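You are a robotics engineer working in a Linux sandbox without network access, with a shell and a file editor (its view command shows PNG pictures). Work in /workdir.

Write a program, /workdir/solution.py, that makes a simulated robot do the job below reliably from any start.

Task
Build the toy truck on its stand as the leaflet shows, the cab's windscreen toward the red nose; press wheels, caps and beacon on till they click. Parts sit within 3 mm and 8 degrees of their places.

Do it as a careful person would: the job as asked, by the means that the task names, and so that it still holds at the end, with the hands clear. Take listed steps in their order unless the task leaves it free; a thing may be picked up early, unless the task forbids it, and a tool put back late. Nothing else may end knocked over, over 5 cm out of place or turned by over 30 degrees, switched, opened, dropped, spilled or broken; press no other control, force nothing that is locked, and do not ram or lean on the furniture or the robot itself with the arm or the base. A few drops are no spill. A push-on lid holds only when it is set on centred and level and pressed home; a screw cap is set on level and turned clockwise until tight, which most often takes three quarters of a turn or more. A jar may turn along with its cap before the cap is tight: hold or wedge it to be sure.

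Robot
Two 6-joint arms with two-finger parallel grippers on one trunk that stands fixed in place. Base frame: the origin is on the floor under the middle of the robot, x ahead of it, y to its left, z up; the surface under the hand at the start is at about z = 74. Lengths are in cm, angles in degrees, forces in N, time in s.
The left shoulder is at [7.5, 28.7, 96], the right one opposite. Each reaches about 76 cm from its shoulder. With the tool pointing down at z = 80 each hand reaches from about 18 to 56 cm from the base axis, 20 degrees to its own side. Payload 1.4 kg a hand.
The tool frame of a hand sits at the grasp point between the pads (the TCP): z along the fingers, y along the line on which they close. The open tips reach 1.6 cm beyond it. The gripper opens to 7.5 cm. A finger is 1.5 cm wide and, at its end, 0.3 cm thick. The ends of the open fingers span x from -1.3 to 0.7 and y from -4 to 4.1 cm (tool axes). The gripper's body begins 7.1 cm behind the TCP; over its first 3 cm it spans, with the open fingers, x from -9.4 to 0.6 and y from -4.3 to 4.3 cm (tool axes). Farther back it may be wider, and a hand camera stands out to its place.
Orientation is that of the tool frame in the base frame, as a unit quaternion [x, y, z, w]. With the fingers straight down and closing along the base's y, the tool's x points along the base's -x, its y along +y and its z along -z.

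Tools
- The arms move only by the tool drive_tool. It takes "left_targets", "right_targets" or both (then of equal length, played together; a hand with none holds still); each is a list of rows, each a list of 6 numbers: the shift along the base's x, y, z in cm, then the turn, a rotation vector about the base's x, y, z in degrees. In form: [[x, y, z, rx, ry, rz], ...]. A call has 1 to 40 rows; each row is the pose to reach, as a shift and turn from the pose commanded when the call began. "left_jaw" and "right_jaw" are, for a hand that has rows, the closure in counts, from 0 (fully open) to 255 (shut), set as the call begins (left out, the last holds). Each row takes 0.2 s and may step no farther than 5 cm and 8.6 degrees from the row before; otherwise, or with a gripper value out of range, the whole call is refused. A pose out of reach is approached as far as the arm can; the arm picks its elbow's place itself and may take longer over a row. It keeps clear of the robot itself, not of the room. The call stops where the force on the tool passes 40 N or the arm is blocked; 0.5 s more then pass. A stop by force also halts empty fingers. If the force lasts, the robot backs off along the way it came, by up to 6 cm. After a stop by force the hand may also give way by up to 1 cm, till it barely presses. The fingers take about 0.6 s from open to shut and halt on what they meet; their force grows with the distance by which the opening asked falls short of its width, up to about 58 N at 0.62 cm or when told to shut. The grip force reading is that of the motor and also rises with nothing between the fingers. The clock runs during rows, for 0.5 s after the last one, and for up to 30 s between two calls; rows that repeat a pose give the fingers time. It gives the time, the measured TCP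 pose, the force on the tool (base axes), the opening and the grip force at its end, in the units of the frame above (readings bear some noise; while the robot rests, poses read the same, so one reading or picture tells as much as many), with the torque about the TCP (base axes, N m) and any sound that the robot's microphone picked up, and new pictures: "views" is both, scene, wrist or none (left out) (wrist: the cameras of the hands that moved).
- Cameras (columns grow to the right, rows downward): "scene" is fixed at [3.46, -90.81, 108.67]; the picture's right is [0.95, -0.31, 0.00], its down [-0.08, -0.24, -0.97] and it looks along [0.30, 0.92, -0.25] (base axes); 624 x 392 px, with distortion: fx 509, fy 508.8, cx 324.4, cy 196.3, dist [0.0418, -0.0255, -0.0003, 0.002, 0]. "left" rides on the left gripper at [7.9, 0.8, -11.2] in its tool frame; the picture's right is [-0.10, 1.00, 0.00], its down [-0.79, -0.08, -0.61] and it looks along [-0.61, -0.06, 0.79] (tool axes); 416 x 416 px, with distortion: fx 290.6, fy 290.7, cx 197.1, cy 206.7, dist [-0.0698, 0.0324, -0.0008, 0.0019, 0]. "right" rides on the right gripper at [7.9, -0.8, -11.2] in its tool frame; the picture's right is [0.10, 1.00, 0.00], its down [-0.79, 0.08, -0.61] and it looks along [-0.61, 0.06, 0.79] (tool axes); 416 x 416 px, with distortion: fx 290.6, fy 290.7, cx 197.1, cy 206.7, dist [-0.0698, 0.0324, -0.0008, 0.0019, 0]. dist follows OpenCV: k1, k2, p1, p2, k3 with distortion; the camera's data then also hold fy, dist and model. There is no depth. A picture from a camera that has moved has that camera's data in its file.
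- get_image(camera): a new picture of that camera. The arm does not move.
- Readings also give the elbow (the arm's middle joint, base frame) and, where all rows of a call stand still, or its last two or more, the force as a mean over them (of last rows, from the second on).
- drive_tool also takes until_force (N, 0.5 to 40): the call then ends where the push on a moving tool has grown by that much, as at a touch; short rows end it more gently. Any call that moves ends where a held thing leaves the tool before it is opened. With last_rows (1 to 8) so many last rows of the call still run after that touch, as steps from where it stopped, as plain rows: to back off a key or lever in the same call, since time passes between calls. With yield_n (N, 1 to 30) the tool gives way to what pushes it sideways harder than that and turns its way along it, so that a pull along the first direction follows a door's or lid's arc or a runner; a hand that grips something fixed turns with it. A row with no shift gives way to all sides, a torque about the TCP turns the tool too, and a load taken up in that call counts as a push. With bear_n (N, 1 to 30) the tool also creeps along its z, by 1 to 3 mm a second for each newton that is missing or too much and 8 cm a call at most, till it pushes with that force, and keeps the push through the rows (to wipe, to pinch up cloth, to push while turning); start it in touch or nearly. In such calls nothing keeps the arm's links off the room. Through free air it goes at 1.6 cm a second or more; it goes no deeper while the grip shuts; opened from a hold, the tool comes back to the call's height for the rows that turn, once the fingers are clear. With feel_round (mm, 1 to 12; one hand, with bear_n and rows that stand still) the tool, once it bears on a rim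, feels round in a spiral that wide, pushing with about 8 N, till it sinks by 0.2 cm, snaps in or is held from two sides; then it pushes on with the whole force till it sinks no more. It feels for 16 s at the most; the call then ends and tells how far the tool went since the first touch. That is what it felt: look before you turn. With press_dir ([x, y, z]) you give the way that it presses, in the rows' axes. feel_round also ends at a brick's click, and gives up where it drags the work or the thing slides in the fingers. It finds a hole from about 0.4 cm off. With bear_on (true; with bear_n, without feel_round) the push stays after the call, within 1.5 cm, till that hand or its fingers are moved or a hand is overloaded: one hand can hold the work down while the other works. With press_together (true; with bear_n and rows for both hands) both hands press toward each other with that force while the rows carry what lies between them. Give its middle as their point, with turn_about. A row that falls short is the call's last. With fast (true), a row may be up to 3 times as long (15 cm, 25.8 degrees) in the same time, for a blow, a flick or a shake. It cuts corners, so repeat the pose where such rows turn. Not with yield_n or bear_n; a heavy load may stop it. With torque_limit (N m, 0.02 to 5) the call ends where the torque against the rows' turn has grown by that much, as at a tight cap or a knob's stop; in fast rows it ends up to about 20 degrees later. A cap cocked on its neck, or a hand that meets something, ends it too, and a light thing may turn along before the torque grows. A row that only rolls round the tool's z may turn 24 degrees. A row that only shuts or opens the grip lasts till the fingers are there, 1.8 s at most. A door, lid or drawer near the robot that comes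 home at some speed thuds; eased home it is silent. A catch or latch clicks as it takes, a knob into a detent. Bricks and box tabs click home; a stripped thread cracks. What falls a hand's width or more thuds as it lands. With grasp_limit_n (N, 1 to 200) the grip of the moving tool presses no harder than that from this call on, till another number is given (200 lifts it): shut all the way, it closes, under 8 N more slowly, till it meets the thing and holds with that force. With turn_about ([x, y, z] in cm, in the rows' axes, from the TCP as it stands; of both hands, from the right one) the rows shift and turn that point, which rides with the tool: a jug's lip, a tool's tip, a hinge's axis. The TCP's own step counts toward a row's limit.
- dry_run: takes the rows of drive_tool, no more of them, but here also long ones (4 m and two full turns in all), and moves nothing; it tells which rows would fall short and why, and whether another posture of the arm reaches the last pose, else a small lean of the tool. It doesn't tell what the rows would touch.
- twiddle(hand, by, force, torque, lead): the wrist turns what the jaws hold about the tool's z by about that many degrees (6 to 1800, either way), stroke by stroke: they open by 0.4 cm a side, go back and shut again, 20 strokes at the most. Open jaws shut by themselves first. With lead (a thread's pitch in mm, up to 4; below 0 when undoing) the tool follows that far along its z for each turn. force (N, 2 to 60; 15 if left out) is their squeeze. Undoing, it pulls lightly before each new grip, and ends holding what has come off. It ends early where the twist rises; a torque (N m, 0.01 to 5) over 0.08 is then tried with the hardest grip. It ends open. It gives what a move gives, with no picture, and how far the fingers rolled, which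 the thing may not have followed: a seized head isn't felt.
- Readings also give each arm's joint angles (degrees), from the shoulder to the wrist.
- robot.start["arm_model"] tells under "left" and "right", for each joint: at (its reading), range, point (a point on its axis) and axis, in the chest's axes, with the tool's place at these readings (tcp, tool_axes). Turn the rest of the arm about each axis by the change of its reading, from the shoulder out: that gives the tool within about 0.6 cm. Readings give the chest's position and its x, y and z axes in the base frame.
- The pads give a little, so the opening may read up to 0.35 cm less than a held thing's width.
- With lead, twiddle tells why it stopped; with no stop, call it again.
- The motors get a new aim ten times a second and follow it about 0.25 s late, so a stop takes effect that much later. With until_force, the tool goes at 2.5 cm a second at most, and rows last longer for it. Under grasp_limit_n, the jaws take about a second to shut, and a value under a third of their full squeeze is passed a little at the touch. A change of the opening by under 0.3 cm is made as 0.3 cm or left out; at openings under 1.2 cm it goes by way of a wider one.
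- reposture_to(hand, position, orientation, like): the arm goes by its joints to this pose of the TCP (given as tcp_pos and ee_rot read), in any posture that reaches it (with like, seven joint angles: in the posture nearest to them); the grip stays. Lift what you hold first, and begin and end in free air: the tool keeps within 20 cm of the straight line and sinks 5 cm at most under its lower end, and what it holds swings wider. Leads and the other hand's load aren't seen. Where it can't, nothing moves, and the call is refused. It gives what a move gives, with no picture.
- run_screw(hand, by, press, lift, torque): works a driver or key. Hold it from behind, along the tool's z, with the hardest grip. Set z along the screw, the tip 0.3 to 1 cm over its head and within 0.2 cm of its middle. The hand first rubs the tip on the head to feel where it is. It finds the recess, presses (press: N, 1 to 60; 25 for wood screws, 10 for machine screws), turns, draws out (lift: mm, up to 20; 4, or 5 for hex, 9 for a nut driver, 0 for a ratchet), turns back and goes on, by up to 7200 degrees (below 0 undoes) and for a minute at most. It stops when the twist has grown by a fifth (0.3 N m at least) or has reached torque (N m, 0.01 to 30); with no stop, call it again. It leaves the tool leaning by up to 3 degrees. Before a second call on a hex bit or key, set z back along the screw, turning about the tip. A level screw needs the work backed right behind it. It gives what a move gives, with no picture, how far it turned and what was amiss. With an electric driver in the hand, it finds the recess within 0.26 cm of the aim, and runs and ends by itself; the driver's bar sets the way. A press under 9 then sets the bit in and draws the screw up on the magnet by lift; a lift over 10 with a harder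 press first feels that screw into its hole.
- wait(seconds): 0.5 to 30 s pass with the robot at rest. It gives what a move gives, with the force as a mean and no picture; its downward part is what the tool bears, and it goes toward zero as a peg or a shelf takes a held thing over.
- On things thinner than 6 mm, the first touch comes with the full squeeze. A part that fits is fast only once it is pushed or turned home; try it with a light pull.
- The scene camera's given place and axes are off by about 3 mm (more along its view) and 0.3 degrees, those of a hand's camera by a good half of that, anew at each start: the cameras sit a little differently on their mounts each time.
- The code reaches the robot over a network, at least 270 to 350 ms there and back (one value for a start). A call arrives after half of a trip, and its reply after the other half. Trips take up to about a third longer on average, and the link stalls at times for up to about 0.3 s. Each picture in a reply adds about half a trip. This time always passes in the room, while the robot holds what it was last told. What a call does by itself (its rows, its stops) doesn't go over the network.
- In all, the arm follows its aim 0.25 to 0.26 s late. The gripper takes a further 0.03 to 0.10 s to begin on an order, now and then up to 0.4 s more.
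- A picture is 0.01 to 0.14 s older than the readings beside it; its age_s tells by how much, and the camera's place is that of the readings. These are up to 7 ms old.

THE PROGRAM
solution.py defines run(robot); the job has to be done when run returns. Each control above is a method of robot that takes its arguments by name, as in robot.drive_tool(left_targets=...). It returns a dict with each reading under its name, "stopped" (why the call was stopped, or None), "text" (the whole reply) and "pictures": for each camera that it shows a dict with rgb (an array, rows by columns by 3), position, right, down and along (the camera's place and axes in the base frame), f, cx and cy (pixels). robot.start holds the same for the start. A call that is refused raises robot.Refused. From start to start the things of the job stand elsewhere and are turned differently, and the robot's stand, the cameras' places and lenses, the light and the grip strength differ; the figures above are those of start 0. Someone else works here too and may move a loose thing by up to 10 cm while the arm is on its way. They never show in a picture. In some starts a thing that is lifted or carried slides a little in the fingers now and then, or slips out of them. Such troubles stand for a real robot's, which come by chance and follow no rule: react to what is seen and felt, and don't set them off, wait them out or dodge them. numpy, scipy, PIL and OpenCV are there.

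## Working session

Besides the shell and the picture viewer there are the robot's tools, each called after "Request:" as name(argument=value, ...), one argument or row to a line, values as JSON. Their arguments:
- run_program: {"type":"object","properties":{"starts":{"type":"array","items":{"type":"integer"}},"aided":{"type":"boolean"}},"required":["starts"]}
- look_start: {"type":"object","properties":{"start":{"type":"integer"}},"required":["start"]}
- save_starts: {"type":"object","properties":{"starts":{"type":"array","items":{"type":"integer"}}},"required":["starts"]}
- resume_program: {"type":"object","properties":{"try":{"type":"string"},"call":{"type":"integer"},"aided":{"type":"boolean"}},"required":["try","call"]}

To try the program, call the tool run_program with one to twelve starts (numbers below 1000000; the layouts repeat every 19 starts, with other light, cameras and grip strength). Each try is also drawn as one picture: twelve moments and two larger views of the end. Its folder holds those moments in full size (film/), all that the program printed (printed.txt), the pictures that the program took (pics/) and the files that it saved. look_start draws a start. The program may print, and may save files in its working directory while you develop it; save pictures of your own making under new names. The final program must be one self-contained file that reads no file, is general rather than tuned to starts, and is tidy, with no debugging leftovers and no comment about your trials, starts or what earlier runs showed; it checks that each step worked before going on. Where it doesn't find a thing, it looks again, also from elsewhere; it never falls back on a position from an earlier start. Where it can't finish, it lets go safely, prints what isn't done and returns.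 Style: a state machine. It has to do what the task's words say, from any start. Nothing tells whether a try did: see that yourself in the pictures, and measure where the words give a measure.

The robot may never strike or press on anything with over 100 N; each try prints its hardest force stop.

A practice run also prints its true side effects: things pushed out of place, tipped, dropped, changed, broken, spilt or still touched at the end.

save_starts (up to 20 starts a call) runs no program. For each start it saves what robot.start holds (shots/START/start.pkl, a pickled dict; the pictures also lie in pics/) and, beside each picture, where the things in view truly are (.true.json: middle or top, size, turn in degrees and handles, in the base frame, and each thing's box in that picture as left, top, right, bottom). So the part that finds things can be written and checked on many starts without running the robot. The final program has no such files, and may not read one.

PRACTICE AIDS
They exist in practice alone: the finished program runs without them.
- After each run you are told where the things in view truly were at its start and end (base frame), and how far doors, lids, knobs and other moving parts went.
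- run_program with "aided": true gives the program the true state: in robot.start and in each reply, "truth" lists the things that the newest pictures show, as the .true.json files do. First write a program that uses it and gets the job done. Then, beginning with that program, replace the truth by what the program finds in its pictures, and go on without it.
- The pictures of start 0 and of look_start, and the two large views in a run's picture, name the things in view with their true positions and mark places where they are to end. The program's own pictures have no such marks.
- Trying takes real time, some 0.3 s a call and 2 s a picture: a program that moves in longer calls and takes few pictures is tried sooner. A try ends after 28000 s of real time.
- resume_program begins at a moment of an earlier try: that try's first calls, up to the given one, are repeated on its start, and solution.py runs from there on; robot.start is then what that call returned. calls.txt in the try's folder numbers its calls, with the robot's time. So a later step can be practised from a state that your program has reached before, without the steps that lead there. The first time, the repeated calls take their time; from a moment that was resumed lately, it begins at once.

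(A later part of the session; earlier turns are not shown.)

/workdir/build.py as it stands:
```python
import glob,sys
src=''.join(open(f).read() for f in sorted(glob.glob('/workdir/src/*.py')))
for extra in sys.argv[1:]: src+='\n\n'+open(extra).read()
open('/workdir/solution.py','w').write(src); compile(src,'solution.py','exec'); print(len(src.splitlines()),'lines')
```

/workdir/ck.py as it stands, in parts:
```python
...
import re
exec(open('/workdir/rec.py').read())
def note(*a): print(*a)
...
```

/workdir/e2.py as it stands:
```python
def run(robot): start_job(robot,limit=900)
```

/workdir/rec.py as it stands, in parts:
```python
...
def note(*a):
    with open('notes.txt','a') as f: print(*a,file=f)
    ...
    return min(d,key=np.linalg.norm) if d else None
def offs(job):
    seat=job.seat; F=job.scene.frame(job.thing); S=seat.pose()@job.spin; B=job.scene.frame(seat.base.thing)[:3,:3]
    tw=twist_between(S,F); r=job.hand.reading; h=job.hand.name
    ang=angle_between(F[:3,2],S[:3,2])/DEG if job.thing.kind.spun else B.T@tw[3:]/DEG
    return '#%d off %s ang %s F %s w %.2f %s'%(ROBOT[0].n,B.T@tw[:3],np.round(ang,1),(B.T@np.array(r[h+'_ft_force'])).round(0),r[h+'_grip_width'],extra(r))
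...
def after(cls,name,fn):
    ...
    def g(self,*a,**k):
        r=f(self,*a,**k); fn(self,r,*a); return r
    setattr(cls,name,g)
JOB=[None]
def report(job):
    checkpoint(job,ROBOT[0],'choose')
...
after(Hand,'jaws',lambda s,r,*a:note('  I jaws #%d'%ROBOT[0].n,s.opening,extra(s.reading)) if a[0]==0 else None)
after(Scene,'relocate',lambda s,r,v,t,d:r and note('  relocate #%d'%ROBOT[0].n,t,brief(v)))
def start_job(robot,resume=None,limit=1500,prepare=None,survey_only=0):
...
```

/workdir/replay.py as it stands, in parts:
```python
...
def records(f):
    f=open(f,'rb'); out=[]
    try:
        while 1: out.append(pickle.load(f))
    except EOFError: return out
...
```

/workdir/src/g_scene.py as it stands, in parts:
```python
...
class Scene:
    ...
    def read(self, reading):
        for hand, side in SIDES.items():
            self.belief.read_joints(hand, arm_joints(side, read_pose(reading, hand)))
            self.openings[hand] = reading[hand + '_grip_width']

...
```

```bash
cd /workdir; ls -la --time-style=full-iso runs/018_start*/notes.txt runs/018_start*/ck/maps.pkl; for d in runs/017_*; do stat -c '%y %n' $d/ck/maps.pkl $d/notes.txt | cut -c12-19,36- | tr '\n' ' '; echo; done; sed -i "s/after(Scene,'relocate',lambda s,r,v,t,d:/after(Scene,'relocate',lambda s,r,v,t,*d:/" rec.py; python3 - <<'E'
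import re
s=open('/workdir/rec.py').read()
s=s.replace("def offs(job):\n    seat=job.seat;","def offs(job):\n    if not job.thing or not job.seat or job.spin is None or job.thing not in job.scene.things: return ''\n    seat=job.seat;")
s=s.replace("r=f(self,*a,**k); fn(self,r,*a); return r","r=f(self,*a,**k)\n        try: fn(self,r,*a)\n        except Exception as e: note('  LOGERR',name,e)\n        return r")
open('/workdir/rec.py','w').write(s)
E
python3 build.py rec.py e2.py; du -sh runs; df -h /workdir | tail -1
```

```text
-rw-r--r-- 1 agent agent 3422185 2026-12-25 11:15:48.827869556 +0000 runs/018_start2/ck/maps.pkl
-rw-r--r-- 1 agent agent    5205 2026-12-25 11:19:41.787879382 +0000 runs/018_start2/notes.txt
-rw-r--r-- 1 agent agent 3422185 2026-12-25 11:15:48.796499160 +0000 runs/018_start3/ck/maps.pkl
-rw-r--r-- 1 agent agent    4210 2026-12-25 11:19:21.639878532 +0000 runs/018_start3/notes.txt
-rw-r--r-- 1 agent agent 3422185 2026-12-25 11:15:46.527869459 +0000 runs/018_start7/ck/maps.pkl
-rw-r--r-- 1 agent agent    3237 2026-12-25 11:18:16.859875800 +0000 runs/018_start7/notes.txt
-rw-r--r-- 1 agent agent 3422185 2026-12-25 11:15:47.814685807 +0000 runs/018_start8/ck/maps.pkl
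-rw-r--r-- 1 agent agent    2989 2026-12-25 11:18:13.679875666 +0000 runs/018_start8/notes.txt
10:08:24 runs/017_start0/ck/maps.pkl 10:45:44 runs/017_start0/notes.txt 
10:08:46 runs/017_start1/ck/maps.pkl 10:36:19 runs/017_start1/notes.txt 
10:08:24 runs/017_start12/ck/maps.pkl 10:24:59 runs/017_start12/notes.txt 
10:08:48 runs/017_start14/ck/maps.pkl 10:30:32 runs/017_start14/notes.txt 
10:08:51 runs/017_start18/ck/maps.pkl 10:23:13 runs/017_start18/notes.txt 
10:08:24 runs/017_start2/ck/maps.pkl 10:54:03 runs/017_start2/notes.txt 
10:08:50 runs/017_start3/ck/maps.pkl 10:51:37 runs/017_start3/notes.txt 
10:09:19 runs/017_start5/ck/maps.pkl 10:15:56 runs/017_start5/notes.txt 
10:09:24 runs/017_start6/ck/maps.pkl 10:47:08 runs/017_start6/notes.txt 
10:09:17 runs/017_start7/ck/maps.pkl 10:33:23 runs/017_start7/notes.txt 
10:08:25 runs/017_start8/ck/maps.pkl 10:55:15 runs/017_start8/notes.txt 
10:09:21 runs/017_start9/ck/maps.pkl 10:22:55 runs/017_start9/notes.txt 
2929 lines
5.2G	runs
/dev/vda        252G  6.7G   75G   9% /
```

Request:
run_program(
  starts=[3,8,2,7,1,4,10,11,13,15,16,17],
  aided=true,
)

```text
start 3: the program ran to its end; ended at 1801 s after 562 calls; force stops 0; side effects: truck cab broken; picture: runs/019_start3/film.png
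truly, at the start (base frame, cm): drive motor middle [46.8, 33.3, 76.7], turned 156.0 degrees; drive motor middle [45.2, 17.8, 76.7], turned -173.0 degrees; drive motor middle [41.0, 39.1, 75.6], turned 28.0 degrees; drive motor middle [29.1, 20.9, 76.7], turned -98.0 degrees; spacer middle [44.9, -23.4, 76.2], turned -4.0 degrees; spacer middle [43.7, -19.7, 76.2], turned -149.0 degrees; spacer middle [33.0, -34.2, 75.1], turned 130.0 degrees; spacer middle [25.7, -29.5, 76.2], turned -63.0 degrees; truck deck middle [24.0, 1.5, 76.6], turned -91.0 degrees; truck cab middle [33.0, -19.7, 77.3], turned 115.0 degrees; battery pack middle [47.9, -11.1, 75.9], turned -66.0 degrees; bottle cap wheel middle [24.2, 38.6, 74.8], turned 0.0 degrees; bottle cap wheel middle [22.4, 16.2, 75.9], turned 75.0 degrees; bottle cap wheel middle [31.1, 34.4, 75.9], turned -70.0 degrees; bottle cap wheel middle [21.1, 31.4, 75.9], turned -26.0 degrees; post cap middle [36.0, -14.0, 75.8], turned 86.0 degrees
truly, at the end (base frame, cm): drive motor middle [34.7, -2.6, 78.2], turned 90.0 degrees; drive motor middle [41.3, 5.7, 78.2], turned -90.0 degrees; drive motor middle [41.3, -2.7, 78.2], turned 89.0 degrees; drive motor middle [34.8, 5.7, 78.2], turned -90.0 degrees; spacer middle [39.9, -6.9, 78.2], turned -30.0 degrees; spacer middle [40.0, 9.9, 78.2], turned 107.0 degrees; spacer middle [36.1, -6.9, 78.2], turned 43.0 degrees; truck deck middle [38.0, 1.6, 79.9], turned -90.0 degrees; truck cab middle [32.8, -20.4, 77.3], turned 116.0 degrees; battery pack middle [38.0, 5.2, 80.6], turned -90.0 degrees; bottle cap wheel middle [33.2, -4.6, 78.2], turned 90.0 degrees; bottle cap wheel middle [42.8, 7.7, 78.2], turned -90.0 degrees; bottle cap wheel middle [33.3, 7.8, 78.2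], turned 90.0 degrees; bottle cap wheel middle [42.8, -4.8, 78.2], turned -91.0 degrees; post cap middle [39.9, -6.9, 80.5], turned -4.0 degrees; post cap middle [36.2, 9.9, 80.5], turned 96.0 degrees
Setback: the wheel slipped out of the fingers.
Setback: the wheel slipped out of the fingers.
Setback: the wheel slipped out of the fingers.
Setback: the fingers missed the cab.
Setback: the fingers missed the cab.
Setback: the fingers missed the cab.
Setback: the fingers missed the cab.
Setback: the fingers missed the cab.
Setback: the fingers missed the cab.
Setback: the fingers missed the cab.
Setback: the fingers missed the cab.
Setback: the fingers missed the cab.
Setback: the fingers missed the cab.
Setback: the fingers missed the cab.
Setback: the fingers missed the cab.
Not done: 1 of 1, cab.
Not done: 1 of 1, beacon.
calls 562 real 2350 cpu 227

start 8: the program ran to its end; ended at 1545 s after 470 calls; force stops 0; side effects: none; picture: runs/019_start8/film.png
truly, at the start (base frame, cm): drive motor middle [50.2, 34.7, 75.6], turned 13.0 degrees; drive motor middle [29.7, 15.4, 76.7], turned 148.0 degrees; drive motor middle [40.5, 26.0, 76.7], turned 78.0 degrees; drive motor middle [55.2, 14.5, 76.7], turned -85.0 degrees; spacer middle [54.0, -35.5, 76.2], turned 113.0 degrees; spacer middle [32.4, -19.8, 76.2], turned -67.0 degrees; spacer middle [38.2, -40.1, 75.1], turned 164.0 degrees; spacer middle [47.3, -26.8, 76.2], turned 53.0 degrees; truck deck middle [34.0, -3.5, 76.6], turned -91.0 degrees; truck cab middle [53.5, -20.1, 77.3], turned 89.0 degrees; battery pack middle [42.5, -22.8, 75.9], turned -104.0 degrees; bottle cap wheel middle [33.7, 31.3, 75.6], turned -45.0 degrees; bottle cap wheel middle [30.0, 22.2, 75.9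], turned -78.0 degrees; bottle cap wheel middle [60.7, 30.7, 74.8], turned -169.0 degrees; bottle cap wheel middle [42.9, 15.7, 75.9], turned 4.0 degrees; post cap middle [36.3, -23.4, 75.8], turned 31.0 degrees
truly, at the end (base frame, cm): drive motor middle [51.3, 0.6, 78.2], turned -90.0 degrees; drive motor middle [44.7, 0.6, 78.2], turned -90.0 degrees; drive motor middle [51.3, -7.6, 78.2], turned 90.0 degrees; drive motor middle [44.6, -7.6, 78.2], turned 90.0 degrees; spacer middle [46.0, -11.9, 78.2], turned 172.0 degrees; spacer middle [49.8, -11.9, 78.2], turned -99.0 degrees; spacer middle [49.8, -11.9, 80.5], turned 65.0 degrees; spacer middle [46.0, -11.9, 80.5], turned -111.0 degrees; truck deck middle [34.0, -3.5, 76.6], turned -91.0 degrees; truck cab middle [53.5, -20.1, 77.3], turned 89.0 degrees; battery pack middle [42.5, -22.8, 75.9], turned -104.0 degrees; bottle cap wheel middle [52.8, 2.7, 78.2], turned -90.0 degrees; bottle cap wheel middle [43.2, 2.7, 78.2], turned 90.0 degrees; bottle cap wheel middle [43.1, -9.7, 78.2], turned 90.0 degrees; bottle cap wheel middle [52.8, -9.7, 78.2], turned 90.0 degrees; post cap middle [36.3, -23.4, 75.8], turned 31.0 degrees
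Setback: the left hand cannot reach that far.
Setback: the spacer does not sit in its place.
Setback: the spacer does not sit in its place.
Setback: the spacer is not to be seen clearly.
Setback: no way to take the spacer.
Setback: no way to take the spacer.
Setback: no way to take the spacer.
Setback: no way to take the spacer.
Setback: no way to take the spacer.
Setback: no way to take the spacer.
Not done: 2 of 4, spacer.
Not done: 1 of 1, deck.
Not done: 4 of 4, cap.
Not done: 1 of 1, battery.
Not done: 1 of 1, cab.
Not done: 1 of 1, beacon.
calls 470 real 1758 cpu 181

start 2: the program ran to its end; ended at 2039 s after 571 calls; force stops 0; side effects: truck cab broken; picture: runs/019_start2/film.png
truly, at the start (base frame, cm): drive motor middle [40.5, 22.4, 76.7], turned -156.0 degrees; drive motor middle [38.9, 9.5, 76.7], turned -94.0 degrees; drive motor middle [49.5, 22.6, 76.4], turned -17.0 degrees; drive motor middle [45.5, 7.1, 76.7], turned 49.0 degrees; spacer middle [24.8, -29.3, 76.2], turned 28.0 degrees; spacer middle [20.4, -34.1, 76.2], turned -113.0 degrees; spacer middle [39.2, -42.3, 76.2], turned -151.0 degrees; truck deck middle [24.0, -8.5, 76.6], turned -91.0 degrees; truck cab middle [32.6, -28.9, 77.3], turned -172.0 degrees; battery pack middle [44.0, -32.0, 75.9], turned -84.0 degrees; bottle cap wheel middle [23.9, 28.3, 74.8], turned -140.0 degrees; bottle cap wheel middle [22.3, 6.4, 75.9], turned -166.0 degrees; bottle cap wheel middle [34.0, 28.9, 74.8], turned -85.0 degrees; bottle cap wheel middle [30.8, 11.0, 75.9], turned -90.0 degrees; post cap middle [21.9, -21.7, 75.8], turned -155.0 degrees; post cap middle [39.1, -25.8, 75.8], turned 131.0 degrees
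truly, at the end (base frame, cm): drive motor middle [34.8, -12.8, 78.2], turned 92.0 degrees; drive motor middle [34.6, -4.5, 78.2], turned -88.0 degrees; spacer middle [36.3, -17.0, 78.2], turned -22.0 degrees; spacer middle [40.1, -16.8, 78.2], turned -117.0 degrees; truck deck middle [37.9, -8.5, 79.9], turned -88.0 degrees; truck cab middle [32.7, -29.0, 77.3], turned -172.0 degrees; battery pack middle [37.8, -5.0, 80.6], turned -88.0 degrees; bottle cap wheel middle [42.6, -2.1, 78.2], turned -88.0 degrees; bottle cap wheel middle [33.0, -2.5, 78.2], turned 92.0 degrees; bottle cap wheel middle [33.4, -14.9, 78.2], turned -88.0 degrees; post cap middle [35.8, -0.2, 80.5], turned -150.0 degrees; post cap middle [40.2, -16.8, 80.5], turned 179.0 degrees; post cap middle [39.6, -0.1, 80.5], turned 153.0 degrees; post cap middle [36.4, -17.0, 80.5], turned -59.0 degrees; beacon middle [32.8, -40.3, 75.9], turned -128.0 degrees; red plug middle [41.9, 37.6, 74.6], turned -1.0 degrees
Setback: the fingers missed the cab.
Setback: the fingers missed the cab.
Setback: no way to take the cab.
Setback: no way to take the cab.
Setback: no way to take the cab.
Setback: no way to take the cab.
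Setback: no way to take the cab.
Setback: no way to take the cab.
Setback: no way to take the cab.
Setback: no way to take the cab.
Setback: no way to take the cab.
Setback: no way to take the cab.
Not done: 1 of 1, cab.
Not done: 1 of 1, beacon.
calls 571 real 2543 cpu 329

start 7: the program ran to its end; ended at 1958 s after 596 calls; force stops 1, the hardest at 58 N; side effects: patch blue b was pushed out of place; patch blue a was pushed out of place; patch blue was pushed out of place; picture: runs/019_start7/film.png
truly, at the start (base frame, cm): drive motor middle [44.8, 28.2, 76.7], turned -83.0 degrees; drive motor middle [37.5, 16.3, 76.7], turned -147.0 degrees; drive motor middle [26.3, 38.8, 75.6], turned 91.0 degrees; drive motor middle [45.2, 19.5, 76.7], turned -85.0 degrees; spacer middle [30.9, -15.2, 76.2], turned 141.0 degrees; spacer middle [32.1, -33.2, 75.1], turned -65.0 degrees; spacer middle [20.8, -33.9, 75.1], turned 102.0 degrees; truck deck middle [24.0, 1.5, 76.6], turned -91.0 degrees; truck cab middle [36.5, -16.5, 77.3], turned -174.0 degrees; battery pack middle [44.9, -16.2, 75.9], turned -89.0 degrees; bottle cap wheel middle [18.7, 35.2, 75.9], turned 147.0 degrees; bottle cap wheel middle [20.8, 18.3, 75.9], turned -107.0 degrees; bottle cap wheel middle [38.3, 38.8, 74.8], turned -149.0 degrees; bottle cap wheel middle [38.6, 27.0, 75.9], turned -28.0 degrees; post cap middle [33.5, -21.5, 75.8], turned -132.0 degrees; post cap middle [40.6, -16.3, 75.8], turned 179.0 degrees
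truly, at the end (base frame, cm): drive motor middle [34.6, -2.5, 78.2], turned 88.0 degrees; drive motor middle [41.5, 5.5, 78.2], turned -92.0 degrees; drive motor middle [34.9, 5.8, 78.2], turned -92.0 degrees; drive motor middle [41.2, -2.8, 78.2], turned 88.0 degrees; spacer middle [39.6, -7.0, 78.2], turned -145.0 degrees; spacer middle [40.2, 9.9, 78.2], turned 143.0 degrees; spacer middle [35.8, -6.9, 80.5], turned -23.0 degrees; spacer middle [35.9, -6.8, 78.2], turned 159.0 degrees; truck deck middle [24.0, 1.5, 76.6], turned -91.0 degrees; truck cab middle [36.5, -16.5, 77.3], turned -174.0 degrees; battery pack middle [44.9, -16.2, 75.9], turned -89.0 degrees; bottle cap wheel middle [33.5, 7.9, 78.2], turned 88.0 degrees; bottle cap wheel middle [42.6, -4.9, 78.2], turned 88.0 degrees; bottle cap wheel middle [33.0, -4.5, 78.2], turned 88.0 degrees; bottle cap wheel middle [43.0, 7.5, 78.2], turned -92.0 degrees; post cap middle [33.5, -21.5, 75.8], turned -132.0 degrees
Setback: the spacer does not sit in its place.
Setback: the spacer is not to be seen clearly.
Setback: the left hand was held up on its way.
Setback: the spacer does not line up with its place.
Setback: the spacer is not to be seen clearly.
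Setback: the spacer does not line up with its place.
Setback: the spacer does not line up with its place.
Setback: the spacer does not line up with its place.
Setback: the spacer does not line up with its place.
Not done: 1 of 4, spacer.
Not done: 1 of 1, deck.
Not done: 4 of 4, cap.
Not done: 1 of 1, battery.
Not done: 1 of 1, cab.
Not done: 1 of 1, beacon.
calls 596 real 2815 cpu 272

start 1: the program ran to its end; ended at 2216 s after 654 calls; force stops 0; side effects: truck cab broken; picture: runs/019_start1/film.png
truly, at the start (base frame, cm): drive motor middle [60.1, 17.6, 75.6], turned 81.0 degrees; drive motor middle [32.1, 23.6, 75.1], turned 180.0 degrees; drive motor middle [50.2, 22.8, 75.6], turned 157.0 degrees; drive motor middle [46.7, 2.0, 76.7], turned 19.0 degrees; spacer middle [34.4, -29.2, 76.2], turned -18.0 degrees; spacer middle [27.2, -14.7, 74.6], turned -96.0 degrees; spacer middle [36.4, -49.8, 75.1], turned -151.0 degrees; spacer middle [44.4, -49.8, 75.1], turned -138.0 degrees; truck deck middle [34.0, -13.5, 76.6], turned -91.0 degrees; truck cab middle [28.8, -31.9, 77.3], turned 14.0 degrees; battery pack middle [54.8, -30.8, 75.9], turned -90.0 degrees; bottle cap wheel middle [30.5, 15.8, 75.9], turned -144.0 degrees; bottle cap wheel middle [29.2, 8.0, 75.9], turned -18.0 degrees; bottle cap wheel middle [40.0, 18.4, 75.9], turned 14.0 degrees; bottle cap wheel middle [39.3, 7.9, 75.9], turned -15.0 degrees; post cap middle [54.1, -35.5, 75.8], turned 173.0 degrees
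truly, at the end (base frame, cm): drive motor middle [44.7, -17.7, 78.2], turned 90.0 degrees; drive motor middle [44.6, -9.4, 78.2], turned -89.0 degrees; drive motor middle [51.3, -17.7, 78.2], turned 90.0 degrees; spacer middle [49.9, -22.0, 78.2], turned -8.0 degrees; spacer middle [45.9, -5.2, 78.2], turned 173.0 degrees; spacer middle [49.8, -5.1, 78.2], turned -60.0 degrees; spacer middle [46.2, -22.0, 78.2], turned -3.0 degrees; truck deck middle [47.9, -13.5, 79.9], turned -89.0 degrees; truck cab middle [28.7, -31.9, 77.3], turned 15.0 degrees; battery pack middle [47.9, -9.9, 80.6], turned -89.0 degrees; bottle cap wheel middle [43.2, -19.8, 78.2], turned 90.0 degrees; bottle cap wheel middle [52.8, -19.7, 78.2], turned 90.0 degrees; bottle cap wheel middle [43.1, -7.4, 78.2], turned -89.0 degrees; post cap middle [46.0, -5.2, 80.5], turned -146.0 degrees; post cap middle [49.8, -5.1, 80.5], turned -49.0 degrees; post cap middle [49.9, -21.9, 80.5], turned 73.0 degrees
Setback: the fingers missed the cab.
Setback: the fingers missed the cab.
Setback: the cab is not to be seen clearly.
Setback: the cab is not to be seen clearly.
Setback: the cab is not to be seen clearly.
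Setback: the cab is not to be seen clearly.
Setback: the cab is not to be seen clearly.
Setback: the cab is not to be seen clearly.
Not done: 1 of 1, cab.
Not done: 1 of 1, beacon.
calls 654 real 2536 cpu 267

start 4: the program ran to its end; ended at 1504 s after 445 calls; force stops 0; side effects: none; picture: runs/019_start4/film.png
truly, at the start (base frame, cm): drive motor middle [38.0, 28.0, 75.6], turned -156.0 degrees; drive motor middle [45.2, 6.1, 76.7], turned 92.0 degrees; drive motor middle [49.1, 19.9, 76.7], turned 117.0 degrees; drive motor middle [50.3, 9.3, 76.7], turned -118.0 degrees; spacer middle [24.4, -23.9, 76.2], turned -177.0 degrees; spacer middle [47.7, -40.2, 76.2], turned -101.0 degrees; spacer middle [27.3, -44.4, 75.1], turned -34.0 degrees; spacer middle [27.7, -34.8, 76.2], turned -86.0 degrees; truck deck middle [29.0, -8.5, 76.6], turned -91.0 degrees; truck cab middle [49.6, -24.8, 77.3], turned 150.0 degrees; battery pack middle [49.0, -32.0, 75.9], turned -84.0 degrees; bottle cap wheel middle [28.0, 20.0, 75.9], turned -90.0 degrees; bottle cap wheel middle [24.5, 28.0, 74.8], turned 38.0 degrees; bottle cap wheel middle [34.4, 19.3, 75.9], turned -57.0 degrees; bottle cap wheel middle [38.0, 10.0, 75.9], turned 28.0 degrees; post cap middle [22.2, -31.3, 74.6], turned -90.0 degrees
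truly, at the end (base frame, cm): drive motor middle [46.3, -4.4, 78.2], turned -91.0 degrees; drive motor middle [46.2, -12.7, 78.2], turned 89.0 degrees; drive motor middle [39.7, -4.3, 78.2], turned -91.0 degrees; drive motor middle [39.6, -12.6, 78.2], turned 90.0 degrees; spacer middle [44.7, -16.9, 78.2], turned -103.0 degrees; spacer middle [40.9, -16.8, 78.2], turned -1.0 degrees; truck deck middle [42.9, -8.6, 79.9], turned -91.0 degrees; truck cab middle [49.6, -24.8, 77.3], turned 150.0 degrees; battery pack middle [49.0, -32.0, 75.9], turned -84.0 degrees; bottle cap wheel middle [47.8, -2.4, 78.2], turned -91.0 degrees; bottle cap wheel middle [38.3, -2.3, 78.2], turned -91.0 degrees; bottle cap wheel middle [38.1, -14.7, 78.2], turned 90.0 degrees; bottle cap wheel middle [47.7, -14.8, 78.2], turned 89.0 degrees; post cap middle [22.2, -31.3, 74.6], turned -90.0 degrees; post cap middle [22.6, -18.9, 74.6], turned -91.0 degrees; post cap middle [41.7, -45.4, 74.7], turned -29.0 degrees
Setback: the wheel slipped out of the fingers.
Setback: the cap is not to be seen clearly.
Setback: the cap is not to be seen clearly.
Setback: the cap is not to be seen clearly.
Setback: the cap is not to be seen clearly.
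Setback: no way to take the cap.
Setback: the cap is not to be seen clearly.
Setback: no way to take the cap.
Setback: the cap is not to be seen clearly.
Setback: no way to take the cap.
Setback: the cap is not to be seen clearly.
Setback: no way to take the cap.
Setback: the cap is not to be seen clearly.
Setback: no way to take the cap.
Setback: the cap is not to be seen clearly.
Setback: no way to take the cap.
Not done: 3 of 4, cap.
Not done: 1 of 1, battery.
Not done: 1 of 1, cab.
Not done: 1 of 1, beacon.
calls 445 real 1637 cpu 172

start 10: the program ran to its end; ended at 1568 s after 487 calls; force stops 0; side effects: none; picture: runs/019_start10/film.png
truly, at the start (base frame, cm): drive motor middle [56.1, 21.7, 75.1], turned -100.0 degrees; drive motor middle [31.8, 5.2, 76.7], turned -170.0 degrees; drive motor middle [44.6, 18.9, 76.7], turned -6.0 degrees; drive motor middle [50.2, 9.5, 76.7], turned -85.0 degrees; spacer middle [28.0, -27.9, 76.2], turned 56.0 degrees; spacer middle [22.1, -20.1, 74.6], turned 78.0 degrees; spacer middle [44.5, -32.1, 76.2], turned -23.0 degrees; spacer middle [28.1, -35.7, 76.2], turned 77.0 degrees; truck deck middle [29.0, -8.5, 76.6], turned -91.0 degrees; truck cab middle [49.5, -31.1, 77.3], turned 110.0 degrees; battery pack middle [47.5, -37.5, 75.9], turned 164.0 degrees; bottle cap wheel middle [23.0, 21.5, 75.8], turned -34.0 degrees; bottle cap wheel middle [28.0, 11.0, 75.9], turned -90.0 degrees; bottle cap wheel middle [46.6, 28.5, 74.8], turned 69.0 degrees; bottle cap wheel middle [35.7, 18.1, 75.9], turned 124.0 degrees; post cap middle [55.1, -14.9, 74.6], turned 83.0 degrees
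truly, at the end (base frame, cm): drive motor middle [39.7, -12.6, 78.2], turned 90.0 degrees; drive motor middle [46.3, -12.6, 78.2], turned 90.0 degrees; drive motor middle [39.8, -4.3, 78.2], turned -90.0 degrees; spacer middle [44.9, -16.9, 78.2], turned 22.0 degrees; spacer middle [41.1, -16.8, 78.2], turned 87.0 degrees; truck deck middle [43.0, -8.4, 79.9], turned -90.0 degrees; truck cab middle [49.5, -31.1, 77.3], turned 110.0 degrees; battery pack middle [47.5, -37.5, 75.9], turned 164.0 degrees; bottle cap wheel middle [47.9, -2.2, 78.2], turned 90.0 degrees; bottle cap wheel middle [47.8, -14.6, 78.2], turned 90.0 degrees; bottle cap wheel middle [38.3, -2.2, 78.2], turned -90.0 degrees; bottle cap wheel middle [38.2, -14.6, 78.2], turned -90.0 degrees; post cap middle [55.1, -14.9, 74.6], turned 83.0 degrees; post cap middle [44.9, -16.9, 80.5], turned 41.0 degrees; post cap middle [41.1, -16.9, 80.5], turned 151.0 degrees; post cap middle [38.5, -43.5, 74.7], turned 25.0 degrees
Setback: the cap is not to be seen clearly.
Setback: the cap is not to be seen clearly.
Setback: no way to take the cap.
Setback: no way to take the cap.
Setback: no way to take the cap.
Setback: no way to take the cap.
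Setback: no way to take the cap.
Setback: no way to take the cap.
Setback: no way to take the cap.
Setback: no way to take the cap.
Setback: no way to take the cap.
Setback: no way to take the cap.
Setback: no way to take the cap.
Not done: 2 of 4, cap.
Not done: 1 of 1, battery.
Not done: 1 of 1, cab.
Not done: 1 of 1, beacon.
calls 487 real 1836 cpu 200

start 11: the program ran to its end; ended at 3690 s after 900 calls; force stops 0; side effects: truck cab broken; picture: runs/019_start11/film.png
truly, at the start (base frame, cm): drive motor middle [49.5, 43.7, 76.1], turned -82.0 degrees; drive motor middle [53.8, 24.5, 76.7], turned -94.0 degrees; drive motor middle [45.9, 35.0, 76.7], turned -75.0 degrees; drive motor middle [60.2, 24.5, 76.7], turned -85.0 degrees; spacer middle [34.7, -6.0, 76.2], turned -18.0 degrees; spacer middle [38.2, -8.8, 76.2], turned -73.0 degrees; spacer middle [40.5, -19.4, 76.2], turned -84.0 degrees; spacer middle [47.1, -21.7, 76.2], turned -18.0 degrees; truck deck middle [39.0, 6.5, 76.6], turned -91.0 degrees; truck cab middle [57.7, -23.7, 77.3], turned 22.0 degrees; battery pack middle [44.4, -12.6, 75.9], turned -29.0 degrees; bottle cap wheel middle [35.2, 40.4, 75.9], turned 92.0 degrees; bottle cap wheel middle [32.8, 27.5, 75.7], turned 18.0 degrees; bottle cap wheel middle [52.2, 35.3, 75.9], turned -116.0 degrees; bottle cap wheel middle [47.3, 21.3, 75.9], turned -40.0 degrees; post cap middle [58.1, -11.7, 75.8], turned -141.0 degrees
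truly, at the end (base frame, cm): drive motor middle [56.2, 2.3, 78.2], turned 88.0 degrees; drive motor middle [49.9, 10.8, 78.2], turned -92.0 degrees; drive motor middle [49.6, 2.5, 78.2], turned 88.0 degrees; drive motor middle [56.4, 10.6, 78.2], turned -91.0 degrees; spacer middle [55.2, 14.9, 78.2], turned -20.0 degrees; truck deck middle [53.1, 6.6, 79.9], turned -92.0 degrees; truck cab middle [57.7, -23.7, 77.3], turned 23.0 degrees; battery pack middle [53.2, 10.1, 80.6], turned -91.0 degrees; bottle cap wheel middle [48.1, 0.5, 78.2], turned 88.0 degrees; bottle cap wheel middle [48.4, 12.9, 78.2], turned 88.0 degrees; bottle cap wheel middle [58.0, 12.6, 78.2], turned -91.0 degrees; bottle cap wheel middle [57.6, 0.2, 78.2], turned 88.0 degrees; post cap middle [55.2, 14.9, 80.5], turned -94.0 degrees; post cap middle [51.4, 15.0, 80.5], turned -142.0 degrees; post cap middle [50.9, -1.8, 80.5], turned -105.0 degrees; post cap middle [54.7, -1.9, 80.5], turned -4.0 degrees
Setback: the wheel does not go in.
Setback: the left hand cannot reach that far.
Setback: the cap is not to be seen clearly.
Setback: the cap is not to be seen clearly.
Setback: the fingers missed the cab.
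Setback: the cab is not to be seen clearly.
^^^^^^^^^^^^^^^^^^
  File "solution.py", line 1817, in play
    self.take(self.robot.drive_tool(**arguments))
              ~~~~~~~~~~~~~~~~~~~~~^^^^^^^^^^^^^
  File "solution.py", line 2831, in call
    if s.n>=s.limit or os.path.exists('/workdir/STOP'): raise RuntimeError('dev limit')
                                                        ^^^^^^^^^^^^^^^^^^^^^^^^^^^^^^^
RuntimeError: dev limit

calls 900 real 3700 cpu 412

start 13: the program ran to its end; ended at 1413 s after 407 calls; force stops 0; side effects: none; picture: runs/019_start13/film.png
truly, at the start (base frame, cm): drive motor middle [60.7, 34.1, 75.6], turned -88.0 degrees; drive motor middle [50.9, 22.5, 76.7], turned 158.0 degrees; drive motor middle [62.7, 40.5, 75.1], turned 56.0 degrees; drive motor middle [32.0, 25.7, 76.7], turned -154.0 degrees; spacer middle [32.0, 19.2, 76.2], turned -157.0 degrees; spacer middle [27.8, -10.2, 75.1], turned 139.0 degrees; spacer middle [31.1, -32.0, 75.1], turned -126.0 degrees; spacer middle [43.9, -25.8, 76.2], turned -146.0 degrees; truck deck middle [34.0, 6.5, 76.6], turned -91.0 degrees; truck cab middle [42.6, -13.8, 77.3], turned -98.0 degrees; battery pack middle [53.7, -10.5, 75.9], turned -105.0 degrees; bottle cap wheel middle [31.3, 40.9, 75.8], turned -76.0 degrees; bottle cap wheel middle [34.3, 33.8, 75.9], turned 77.0 degrees; bottle cap wheel middle [44.0, 37.8, 75.9], turned -60.0 degrees; bottle cap wheel middle [41.5, 29.5, 75.9], turned 8.0 degrees; post cap middle [27.2, -7.4, 74.6], turned -87.0 degrees
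truly, at the end (base frame, cm): drive motor middle [44.6, 2.4, 78.2], turned 88.0 degrees; drive motor middle [44.8, 10.7, 78.2], turned -92.0 degrees; drive motor middle [51.2, 2.2, 78.2], turned 89.0 degrees; drive motor middle [51.4, 10.5, 78.2], turned -92.0 degrees; spacer middle [32.0, 19.2, 76.2], turned -157.0 degrees; spacer middle [27.8, -10.2, 75.1], turned 139.0 degrees; spacer middle [31.1, -32.0, 75.1], turned -126.0 degrees; spacer middle [43.9, -25.8, 76.2], turned -146.0 degrees; truck deck middle [34.0, 6.5, 76.6], turned -91.0 degrees; truck cab middle [42.6, -13.8, 77.3], turned -98.0 degrees; battery pack middle [53.7, -10.5, 75.9], turned -105.0 degrees; bottle cap wheel middle [52.9, 0.1, 78.2], turned -91.0 degrees; bottle cap wheel middle [43.4, 12.8, 78.2], turned -92.0 degrees; bottle cap wheel middle [53.0, 12.6, 78.2], turned -92.0 degrees; bottle cap wheel middle [43.0, 0.4, 78.2], turned -92.0 degrees; post cap middle [27.2, -7.4, 74.6], turned -87.0 degrees
Setback: no way to take the motor.
Setback: the wheel does not sit in its place.
Setback: the fingers missed the wheel.
Setback: the wheel is not to be seen clearly.
Setback: the left hand was held up on its way.
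Setback: the wheel is not to be seen clearly.
Not done: 1 of 4, wheel.
Not done: 4 of 4, spacer.
Not done: 1 of 1, deck.
Not done: 4 of 4, cap.
Not done: 1 of 1, battery.
Not done: 1 of 1, cab.
Not done: 1 of 1, beacon.
calls 407 real 1481 cpu 163

start 15: the program ran to its end; ended at 1909 s after 651 calls; force stops 0; side effects: none; picture: runs/019_start15/film.png
truly, at the start (base frame, cm): drive motor middle [41.4, 22.5, 76.7], turned -177.0 degrees; drive motor middle [48.4, 5.9, 76.7], turned 76.0 degrees; drive motor middle [61.1, 25.7, 75.6], turned 154.0 degrees; drive motor middle [55.6, 6.9, 76.7], turned 159.0 degrees; spacer middle [25.8, -12.1, 74.6], turned 91.0 degrees; spacer middle [35.3, -28.7, 76.2], turned -116.0 degrees; spacer middle [41.0, -39.2, 76.2], turned 173.0 degrees; spacer middle [32.7, -48.4, 75.1], turned -128.0 degrees; truck deck middle [34.0, -8.5, 76.6], turned -91.0 degrees; truck cab middle [46.5, -26.5, 77.3], turned -174.0 degrees; battery pack middle [52.7, -29.2, 75.9], turned -159.0 degrees; bottle cap wheel middle [33.4, 29.2, 74.8], turned -118.0 degrees; bottle cap wheel middle [32.7, 19.6, 75.9], turned -124.0 degrees; bottle cap wheel middle [60.9, 18.8, 74.8], turned -114.0 degrees; bottle cap wheel middle [42.8, 17.1, 75.9], turned -76.0 degrees; post cap middle [40.3, -26.0, 75.8], turned -173.0 degrees
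truly, at the end (base frame, cm): drive motor middle [44.5, -12.5, 78.2], turned 89.0 degrees; drive motor middle [51.4, -4.5, 78.2], turned -92.0 degrees; drive motor middle [44.8, -4.2, 78.2], turned -92.0 degrees; spacer middle [25.8, -12.1, 74.6], turned 91.0 degrees; spacer middle [35.2, -28.7, 76.2], turned -116.0 degrees; spacer middle [41.0, -39.2, 76.2], turned 173.0 degrees; spacer middle [32.7, -48.4, 75.1], turned -128.0 degrees; truck deck middle [33.9, -8.5, 76.6], turned -91.0 degrees; truck cab middle [46.4, -26.5, 77.3], turned -174.0 degrees; battery pack middle [52.6, -29.2, 75.9], turned -159.0 degrees; bottle cap wheel middle [33.4, 29.2, 74.8], turned -118.0 degrees; bottle cap wheel middle [54.3, -14.5, 77.2], turned 88.0 degrees; bottle cap wheel middle [43.3, -2.1, 78.2], turned 88.0 degrees; post cap middle [40.2, -26.0, 75.8], turned -173.0 degrees; post cap middle [29.2, -28.1, 75.8], turned -21.0 degrees; post cap middle [42.5, -44.7, 74.7], turned 174.0 degrees
Setback: the wheel does not sit in its place.
Setback: the wheel does not line up with its place.
Setback: the wheel does not line up with its place.
Setback: the wheel does not line up with its place.
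Setback: the wheel does not line up with its place.
Setback: the wheel does not line up with its place.
Setback: the wheel does not line up with its place.
Setback: the wheel does not line up with its place.
Setback: the wheel does not line up with its place.
Setback: the right hand cannot reach that far.
Setback: the wheel does not line up with its place.
Setback: the right hand cannot reach that far.
Setback: the wheel does not line up with its place.
Setback: the wheel does not line up with its place.
Setback: the wheel does not line up with its place.
Setback: the wheel does not line up with its place.
Setback: the wheel does not line up with its place.
Not done: 3 of 4, wheel.
Not done: 4 of 4, spacer.
Not done: 1 of 1, deck.
Not done: 4 of 4, cap.
Not done: 1 of 1, battery.
Not done: 1 of 1, cab.
Not done: 1 of 1, beacon.
calls 651 real 2931 cpu 221

start 16: the program ran to its end; ended at 1475 s after 460 calls; force stops 0; side effects: none; picture: runs/019_start16/film.png
truly, at the start (base frame, cm): drive motor middle [49.5, 30.0, 76.7], turned -75.0 degrees; drive motor middle [53.9, 19.5, 76.7], turned -94.0 degrees; drive motor middle [60.1, 29.3, 76.7], turned -1.0 degrees; drive motor middle [60.1, 16.0, 76.7], turned 52.0 degrees; spacer middle [32.8, -5.5, 75.1], turned 106.0 degrees; spacer middle [32.7, -21.2, 75.1], turned -83.0 degrees; spacer middle [43.2, -24.5, 76.2], turned -128.0 degrees; spacer middle [51.3, -35.2, 75.1], turned -174.0 degrees; truck deck middle [39.0, 1.5, 76.6], turned -91.0 degrees; truck cab middle [50.2, -14.3, 77.3], turned -96.0 degrees; battery pack middle [58.8, -20.5, 75.9], turned -130.0 degrees; bottle cap wheel middle [37.9, 38.1, 74.8], turned 41.0 degrees; bottle cap wheel middle [40.3, 20.8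, 75.9], turned 0.0 degrees; bottle cap wheel middle [53.4, 37.8, 74.8], turned -53.0 degrees; bottle cap wheel middle [47.8, 18.4, 75.9], turned -112.0 degrees; post cap middle [41.1, -19.1, 75.8], turned -48.0 degrees
truly, at the end (base frame, cm): drive motor middle [56.2, 5.7, 78.2], turned -90.0 degrees; drive motor middle [49.7, -2.6, 78.2], turned 90.0 degrees; drive motor middle [49.6, 5.7, 78.2], turned -90.0 degrees; drive motor middle [56.3, -2.6, 78.2], turned 90.0 degrees; spacer middle [51.0, 9.9, 78.2], turned 143.0 degrees; spacer middle [51.2, -6.9, 78.2], turned -155.0 degrees; spacer middle [55.0, -6.8, 78.2], turned 106.0 degrees; spacer middle [54.8, 9.9, 78.2], turned 87.0 degrees; truck deck middle [39.0, 1.5, 76.6], turned -91.0 degrees; truck cab middle [50.2, -14.3, 77.3], turned -96.0 degrees; battery pack middle [58.8, -20.5, 75.9], turned -130.0 degrees; bottle cap wheel middle [48.3, -4.7, 78.2], turned -90.0 degrees; bottle cap wheel middle [57.7, 7.7, 78.2], turned 90.0 degrees; bottle cap wheel middle [48.1, 7.7, 78.2], turned -90.0 degrees; bottle cap wheel middle [57.8, -4.6, 78.2], turned 89.0 degrees; post cap middle [41.1, -19.1, 75.8], turned -48.0 degrees
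Setback: the spacer does not sit in its place.
Setback: the spacer is not to be seen clearly.
Setback: the spacer is not to be seen clearly.
Setback: no way to take the spacer.
Setback: no way to take the spacer.
Setback: no way to take the spacer.
Setback: no way to take the spacer.
Setback: no way to take the spacer.
Not done: 1 of 4, spacer.
Not done: 1 of 1, deck.
Not done: 4 of 4, cap.
Not done: 1 of 1, battery.
Not done: 1 of 1, cab.
Not done: 1 of 1, beacon.
calls 460 real 1744 cpu 184

start 17: the program ran to its end; ended at 2235 s after 670 calls; force stops 0; side effects: truck cab broken; picture: runs/019_start17/film.png
truly, at the start (base frame, cm): drive motor middle [49.1, 33.8, 75.6], turned 25.0 degrees; drive motor middle [37.2, 22.8, 76.7], turned -162.0 degrees; drive motor middle [63.0, 27.0, 76.7], turned -178.0 degrees; drive motor middle [60.2, 14.5, 76.7], turned -85.0 degrees; spacer middle [33.6, -24.6, 76.2], turned -109.0 degrees; spacer middle [42.0, -24.9, 76.2], turned -23.0 degrees; spacer middle [40.9, -32.4, 76.2], turned -72.0 degrees; spacer middle [53.3, -31.2, 76.2], turned -179.0 degrees; truck deck middle [39.0, -3.5, 76.6], turned -91.0 degrees; truck cab middle [57.1, -24.6, 77.3], turned -33.0 degrees; battery pack middle [46.2, -23.7, 75.9], turned -92.0 degrees; bottle cap wheel middle [34.7, 28.9, 75.9], turned -107.0 degrees; bottle cap wheel middle [39.1, 13.6, 75.9], turned -37.0 degrees; bottle cap wheel middle [48.4, 26.2, 75.9], turned -118.0 degrees; bottle cap wheel middle [46.8, 11.3, 75.9], turned 35.0 degrees; post cap middle [38.7, -26.2, 75.8], turned -52.0 degrees
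truly, at the end (base frame, cm): drive motor middle [56.2, 0.7, 78.2], turned -89.0 degrees; drive motor middle [56.3, -7.5, 78.2], turned 91.0 degrees; drive motor middle [49.6, 0.6, 78.2], turned -89.0 degrees; drive motor middle [49.8, -7.6, 78.2], turned 91.0 degrees; spacer middle [51.3, -11.9, 78.2], turned 64.0 degrees; spacer middle [55.0, -11.8, 78.2], turned 172.0 degrees; truck deck middle [53.0, -3.5, 79.9], turned -89.0 degrees; truck cab middle [57.1, -24.5, 77.3], turned -33.0 degrees; battery pack middle [53.0, 0.2, 80.6], turned -89.0 degrees; bottle cap wheel middle [57.9, -9.5, 78.2], turned -89.0 degrees; bottle cap wheel middle [48.1, 2.7, 78.2], turned 91.0 degrees; bottle cap wheel middle [48.3, -9.7, 78.2], turned 90.0 degrees; bottle cap wheel middle [57.7, 2.8, 78.2], turned 91.0 degrees; post cap middle [51.2, -11.9, 80.5], turned 106.0 degrees; post cap middle [54.8, 5.0, 80.5], turned -94.0 degrees; post cap middle [55.0, -11.8, 80.5], turned 161.0 degrees
Setback: the motor is not to be seen clearly.
Setback: the spacer slipped out of the fingers.
Setback: the cap does not go in.
Setback: the cap is not to be seen clearly.
Setback: the fingers missed the cab.
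Setback: the cab is not to be seen clearly.
Setback: no way to take the cab.
Setback: no way to take the cab.
Setback: no way to take the cab.
Setback: no way to take the cab.
Setback: no way to take the cab.
Setback: no way to take the cab.
Setback: no way to take the cab.
Setback: no way to take the cab.
Setback: no way to take the cab.
Setback: no way to take the cab.
Not done: 1 of 1, cab.
Not done: 1 of 1, beacon.
calls 670 real 2914 cpu 350
```

```bash
cd /workdir; for r in 3 1 17 2 11; do grep -n -m1 -A14 'move cab' runs/019_start$r/notes.txt | grep -v '  #[0-9]* [lr] ' | cut -c1-220; done; cat ck.py; cat show.py
```

```text
728:  move cab right w 4.6 cost 0.0 z [ 0.  0. -1.] [-0.   -0.01 -1.  ] from [ 33.  -19.3  76.9] to [37.9 -2.6 81.6] seat
729-pick @472 cab right
732-  I jaws #476 3.62 heard: crack
733-  SETBACK @477 pick: the fingers missed the cab
734-recover @477 cab right
735-choose @478 cab right
736-study @478 cab right
738-plan @479 cab right
739-  move cab right w 4.6 cost 0.3 z [ 0.01  0.   -1.  ] [-0. -0. -1.] from [ 33.3 -19.1  76.9] to [37.9 -2.6 81.6] seat
740-pick @479 cab right
751:  move cab right w 4.0 cost 0.0 z [-0.  0. -1.] [-0. -0. -1.] from [ 28.5 -32.1  76.8] to [ 47.8 -18.4  81.6] seat
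752-pick @518 cab right
755-  I jaws #522 2.74 heard: crack
756-  SETBACK @523 pick: the fingers missed the cab
757-recover @523 cab right
758-choose @524 cab right
759-study @524 cab right
761-plan @526 cab right
762-  move cab right w 4.6 cost 0.2 z [ 0. -0. -1.] [-0. -0. -1.] from [ 28.9 -31.9  76.9] to [ 47.8 -18.4  81.6] seat
763-pick @526 cab right
917:  move cab right w 4.0 cost 1.0 z [ 0.15  0.21 -0.97] [ 0.26  0.   -0.97] from [ 57.1 -24.5  76.9] to [53.  -8.  81.6] seat
918-pick @632 cab right
921-  I jaws #637 3.14 heard: crack
922-  SETBACK @638 pick: the fingers missed the cab
923-recover @638 cab right
924-choose @639 cab right
925-study @639 cab right
927-plan @640 cab right
928-  move cab right w 4.0 cost 1.3 z [ 0.15  0.27 -0.95] [ 0.26  0.   -0.97] from [ 56.8 -24.3  76.9] to [53.  -8.1 81.6] seat
929-pick @640 cab right
931-study @641 cab right
741:  move cab right w 4.0 cost 0.0 z [ 0.01  0.   -1.  ] [ 0. -0. -1.] from [ 32.3 -28.8  76.9] to [ 37.8 -13.   81.6] seat
742-pick @492 cab right
745-  I jaws #496 3.18 heard: crack
746-  SETBACK @497 pick: the fingers missed the cab
747-recover @497 cab right
748-choose @498 cab right
749-study @498 cab right
753-plan @502 cab right
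754-  move cab right w 4.6 cost 2.9 z [-0.56 -0.07 -0.83] [ 0.41  0.71 -0.57] from [ 32.4 -28.8  76.5] to [ 41.7 -37.1  77. ] rest
755-pick @502 cab right
1320:  move cab right w 4.6 cost 2.9 z [ 0.32  0.13 -0.94] [ 0.32  0.12 -0.94] from [ 58.4 -23.3  76.9] to [41.  -7.1 77. ] rest
1321-pick @838 cab right
1324-  I jaws #842 3.05 heard: crack
1325-  SETBACK @843 pick: the fingers missed the cab
1326-recover @843 cab right
1327-choose @844 cab right
1328-study @844 cab right
1331-  SETBACK @846 study: the cab is not to be seen clearly
1332-recover @846 cab right
1333-choose @847 cab right
1334-search @847 cab right
from replay import *
import re
exec(open('/workdir/rec.py').read())
def note(*a): print(*a)
ROBOT[0]=type('R',(),{'n':0})()
def ck(run,n): return restore('/workdir/runs/'+run,n,None)
_LOGS={}
def getview(run,n,hand=None):
    d='runs/'+run
    if d not in _LOGS: _LOGS[d]=records(d+'/log.pkl'),records(d+'/seen.pkl'),int(open(d+'/first.txt').read()) if os.path.exists(d+'/first.txt') else 0
    log,seen,first=_LOGS[d]
    while not log[n-first][2]['pictures']: n+=1
    pics=log[n-first][2]['pictures']; h=hand or list(pics)[0]; p=dict(pics[h]); p['rgb']=cv2.imdecode(p['rgb'],1)
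    s=[s for s in seen if s[0]==n and s[1]==h][-1]; L=Lens(p); L.casts=list(s[3]); v=View(L,p,s[2]); v.hand=h; v.n=n
    v.tool=s[4]; v.opening=s[5]; v.things=[(KINDS[k],f) for k,f,_ in s[6]]; v.reading=log[n-first][2]
    return v
def held(v,kind): return min((t for t in v.things if t[0] is kind),key=lambda t:np.linalg.norm(t[1][:3,3]-v.tool[:3,3]))
def blk(v,t): return [(k.shape,f) for k,f in v.things if f is not t[1]]+[(finger_shape(round(v.opening,1)),v.tool)]
# usage: show.py run cols scale crop n1 n2 ... [run2 n..]   (n = call number; suffix l/r picks the hand; prefix + draws the estimate)
from replay import *
a=sys.argv; cols=int(a[2]); scale=float(a[3]); crop=None if a[4]=='-' else [int(x) for x in a[4].split(',')]
KINDS={k.name:k for k in [CHASSIS,STAND,MAT,LEAFLET]+LOOSE_KINDS}
ims=[]
for x in [a[1]]+a[5:]:
    if 'start' in x:
        d='runs/'+x; log=records(d+'/log.pkl'); seen=records(d+'/seen.pkl') if os.path.exists(d+'/seen.pkl') else []
        first=int(open(d+'/first.txt').read()) if os.path.exists(d+'/first.txt') else 0; continue
    over=x[0]=='+'; x=x.lstrip('+'); h={'l':'left','r':'right'}.get(x[-1]); n=int(x.rstrip('lr'))
    while not log[n-first][2]['pictures']: n+=1
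    pics=log[n-first][2]['pictures']; h=h or list(pics)[0]; p=dict(pics[h]); p['rgb']=cv2.imdecode(p['rgb'],1)
    s=[s for s in seen if s[0]==n and s[1]==h]; L=Lens(p)
    if s: L.casts=list(s[-1][3])
    v=View(L,p,s[-1][2] if s else np.eye(4))
    items=[(KINDS[k].shape,f) for k,f,_ in s[-1][6] if k not in('mat','leaflet')] if over and s else []
    ims.append(draw(v,items,scale,crop,others=[(finger_shape(round(s[-1][5],1)),s[-1][4])] if items else (),text='%s #%d %s'%(d[-7:],n,h)))
sheet(ims,'v/a.png',cols,1)
```

```bash
cd /workdir && export OMP_NUM_THREADS=1 OPENBLAS_NUM_THREADS=1 && python3 show.py 019_start3 3 1.2 - 473 474 479 019_start1 520 524 525; python3 - <<'E'
from ck import *
log=records('runs/019_start3/log.pkl')
print(log[476][1]); print(log[476][2]['text'][:900])
E
```

```text
{'right_targets': [[0.0, 0.0, 0.0, 0.0, 0.0, 0.0], [0.0, 0.0, 0.0, 0.0, 0.0, 0.0], [0.0, 0.0, 0.0, 0.0, 0.0, 0.0]], 'views': 'none', 'right_jaw': 255}
clock: 1532.0
left_tcp_pos: [25.95, 43.93, 102.43]
left_ee_rot: [-0.298, 0.951, 0.027, 0.082]
left_ft_force: [0.2, 0.2, -0.4]
left_mean force: [0.16, 0.13, -0.04]
left_ft_torque: [0.02, 0.0, 0.0]
left_grip_width: 4.9
left_finger_force: 0.1
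left_joint angles: [-34.8, -5.0, 0.0, 98.3, 76.7, 90.2, 0.0]
left_elbow: [5.8, 29.8, 122.31]
right_tcp_pos: [32.88, -19.1, 77.66]
right_ee_rot: [0.524, 0.852, -0.001, 0.027]
right_ft_force: [-0.2, 0.2, 1.2]
right_mean force: [-0.48, -0.7, 1.15]
right_ft_torque: [-0.04, -0.01, 0.01]
right_grip_width: 3.62
right_finger_force: 46.9
right_joint angles: [14.9, 21.9, 0.0, 129.5, 26.6, 92.4, 78.0]
right_elbow: [17.41, -27.0, 120.51]
right joints allow a turn about the tool's z of: [30.0, -210.0]
chest position: [0.01, -0.0, 96.0]
chest axes: [[1.0, 0.0, 0.0], [0.0, 1.0, 0.0], [0.0, 0.0, 1.0]]
heard: crack
```

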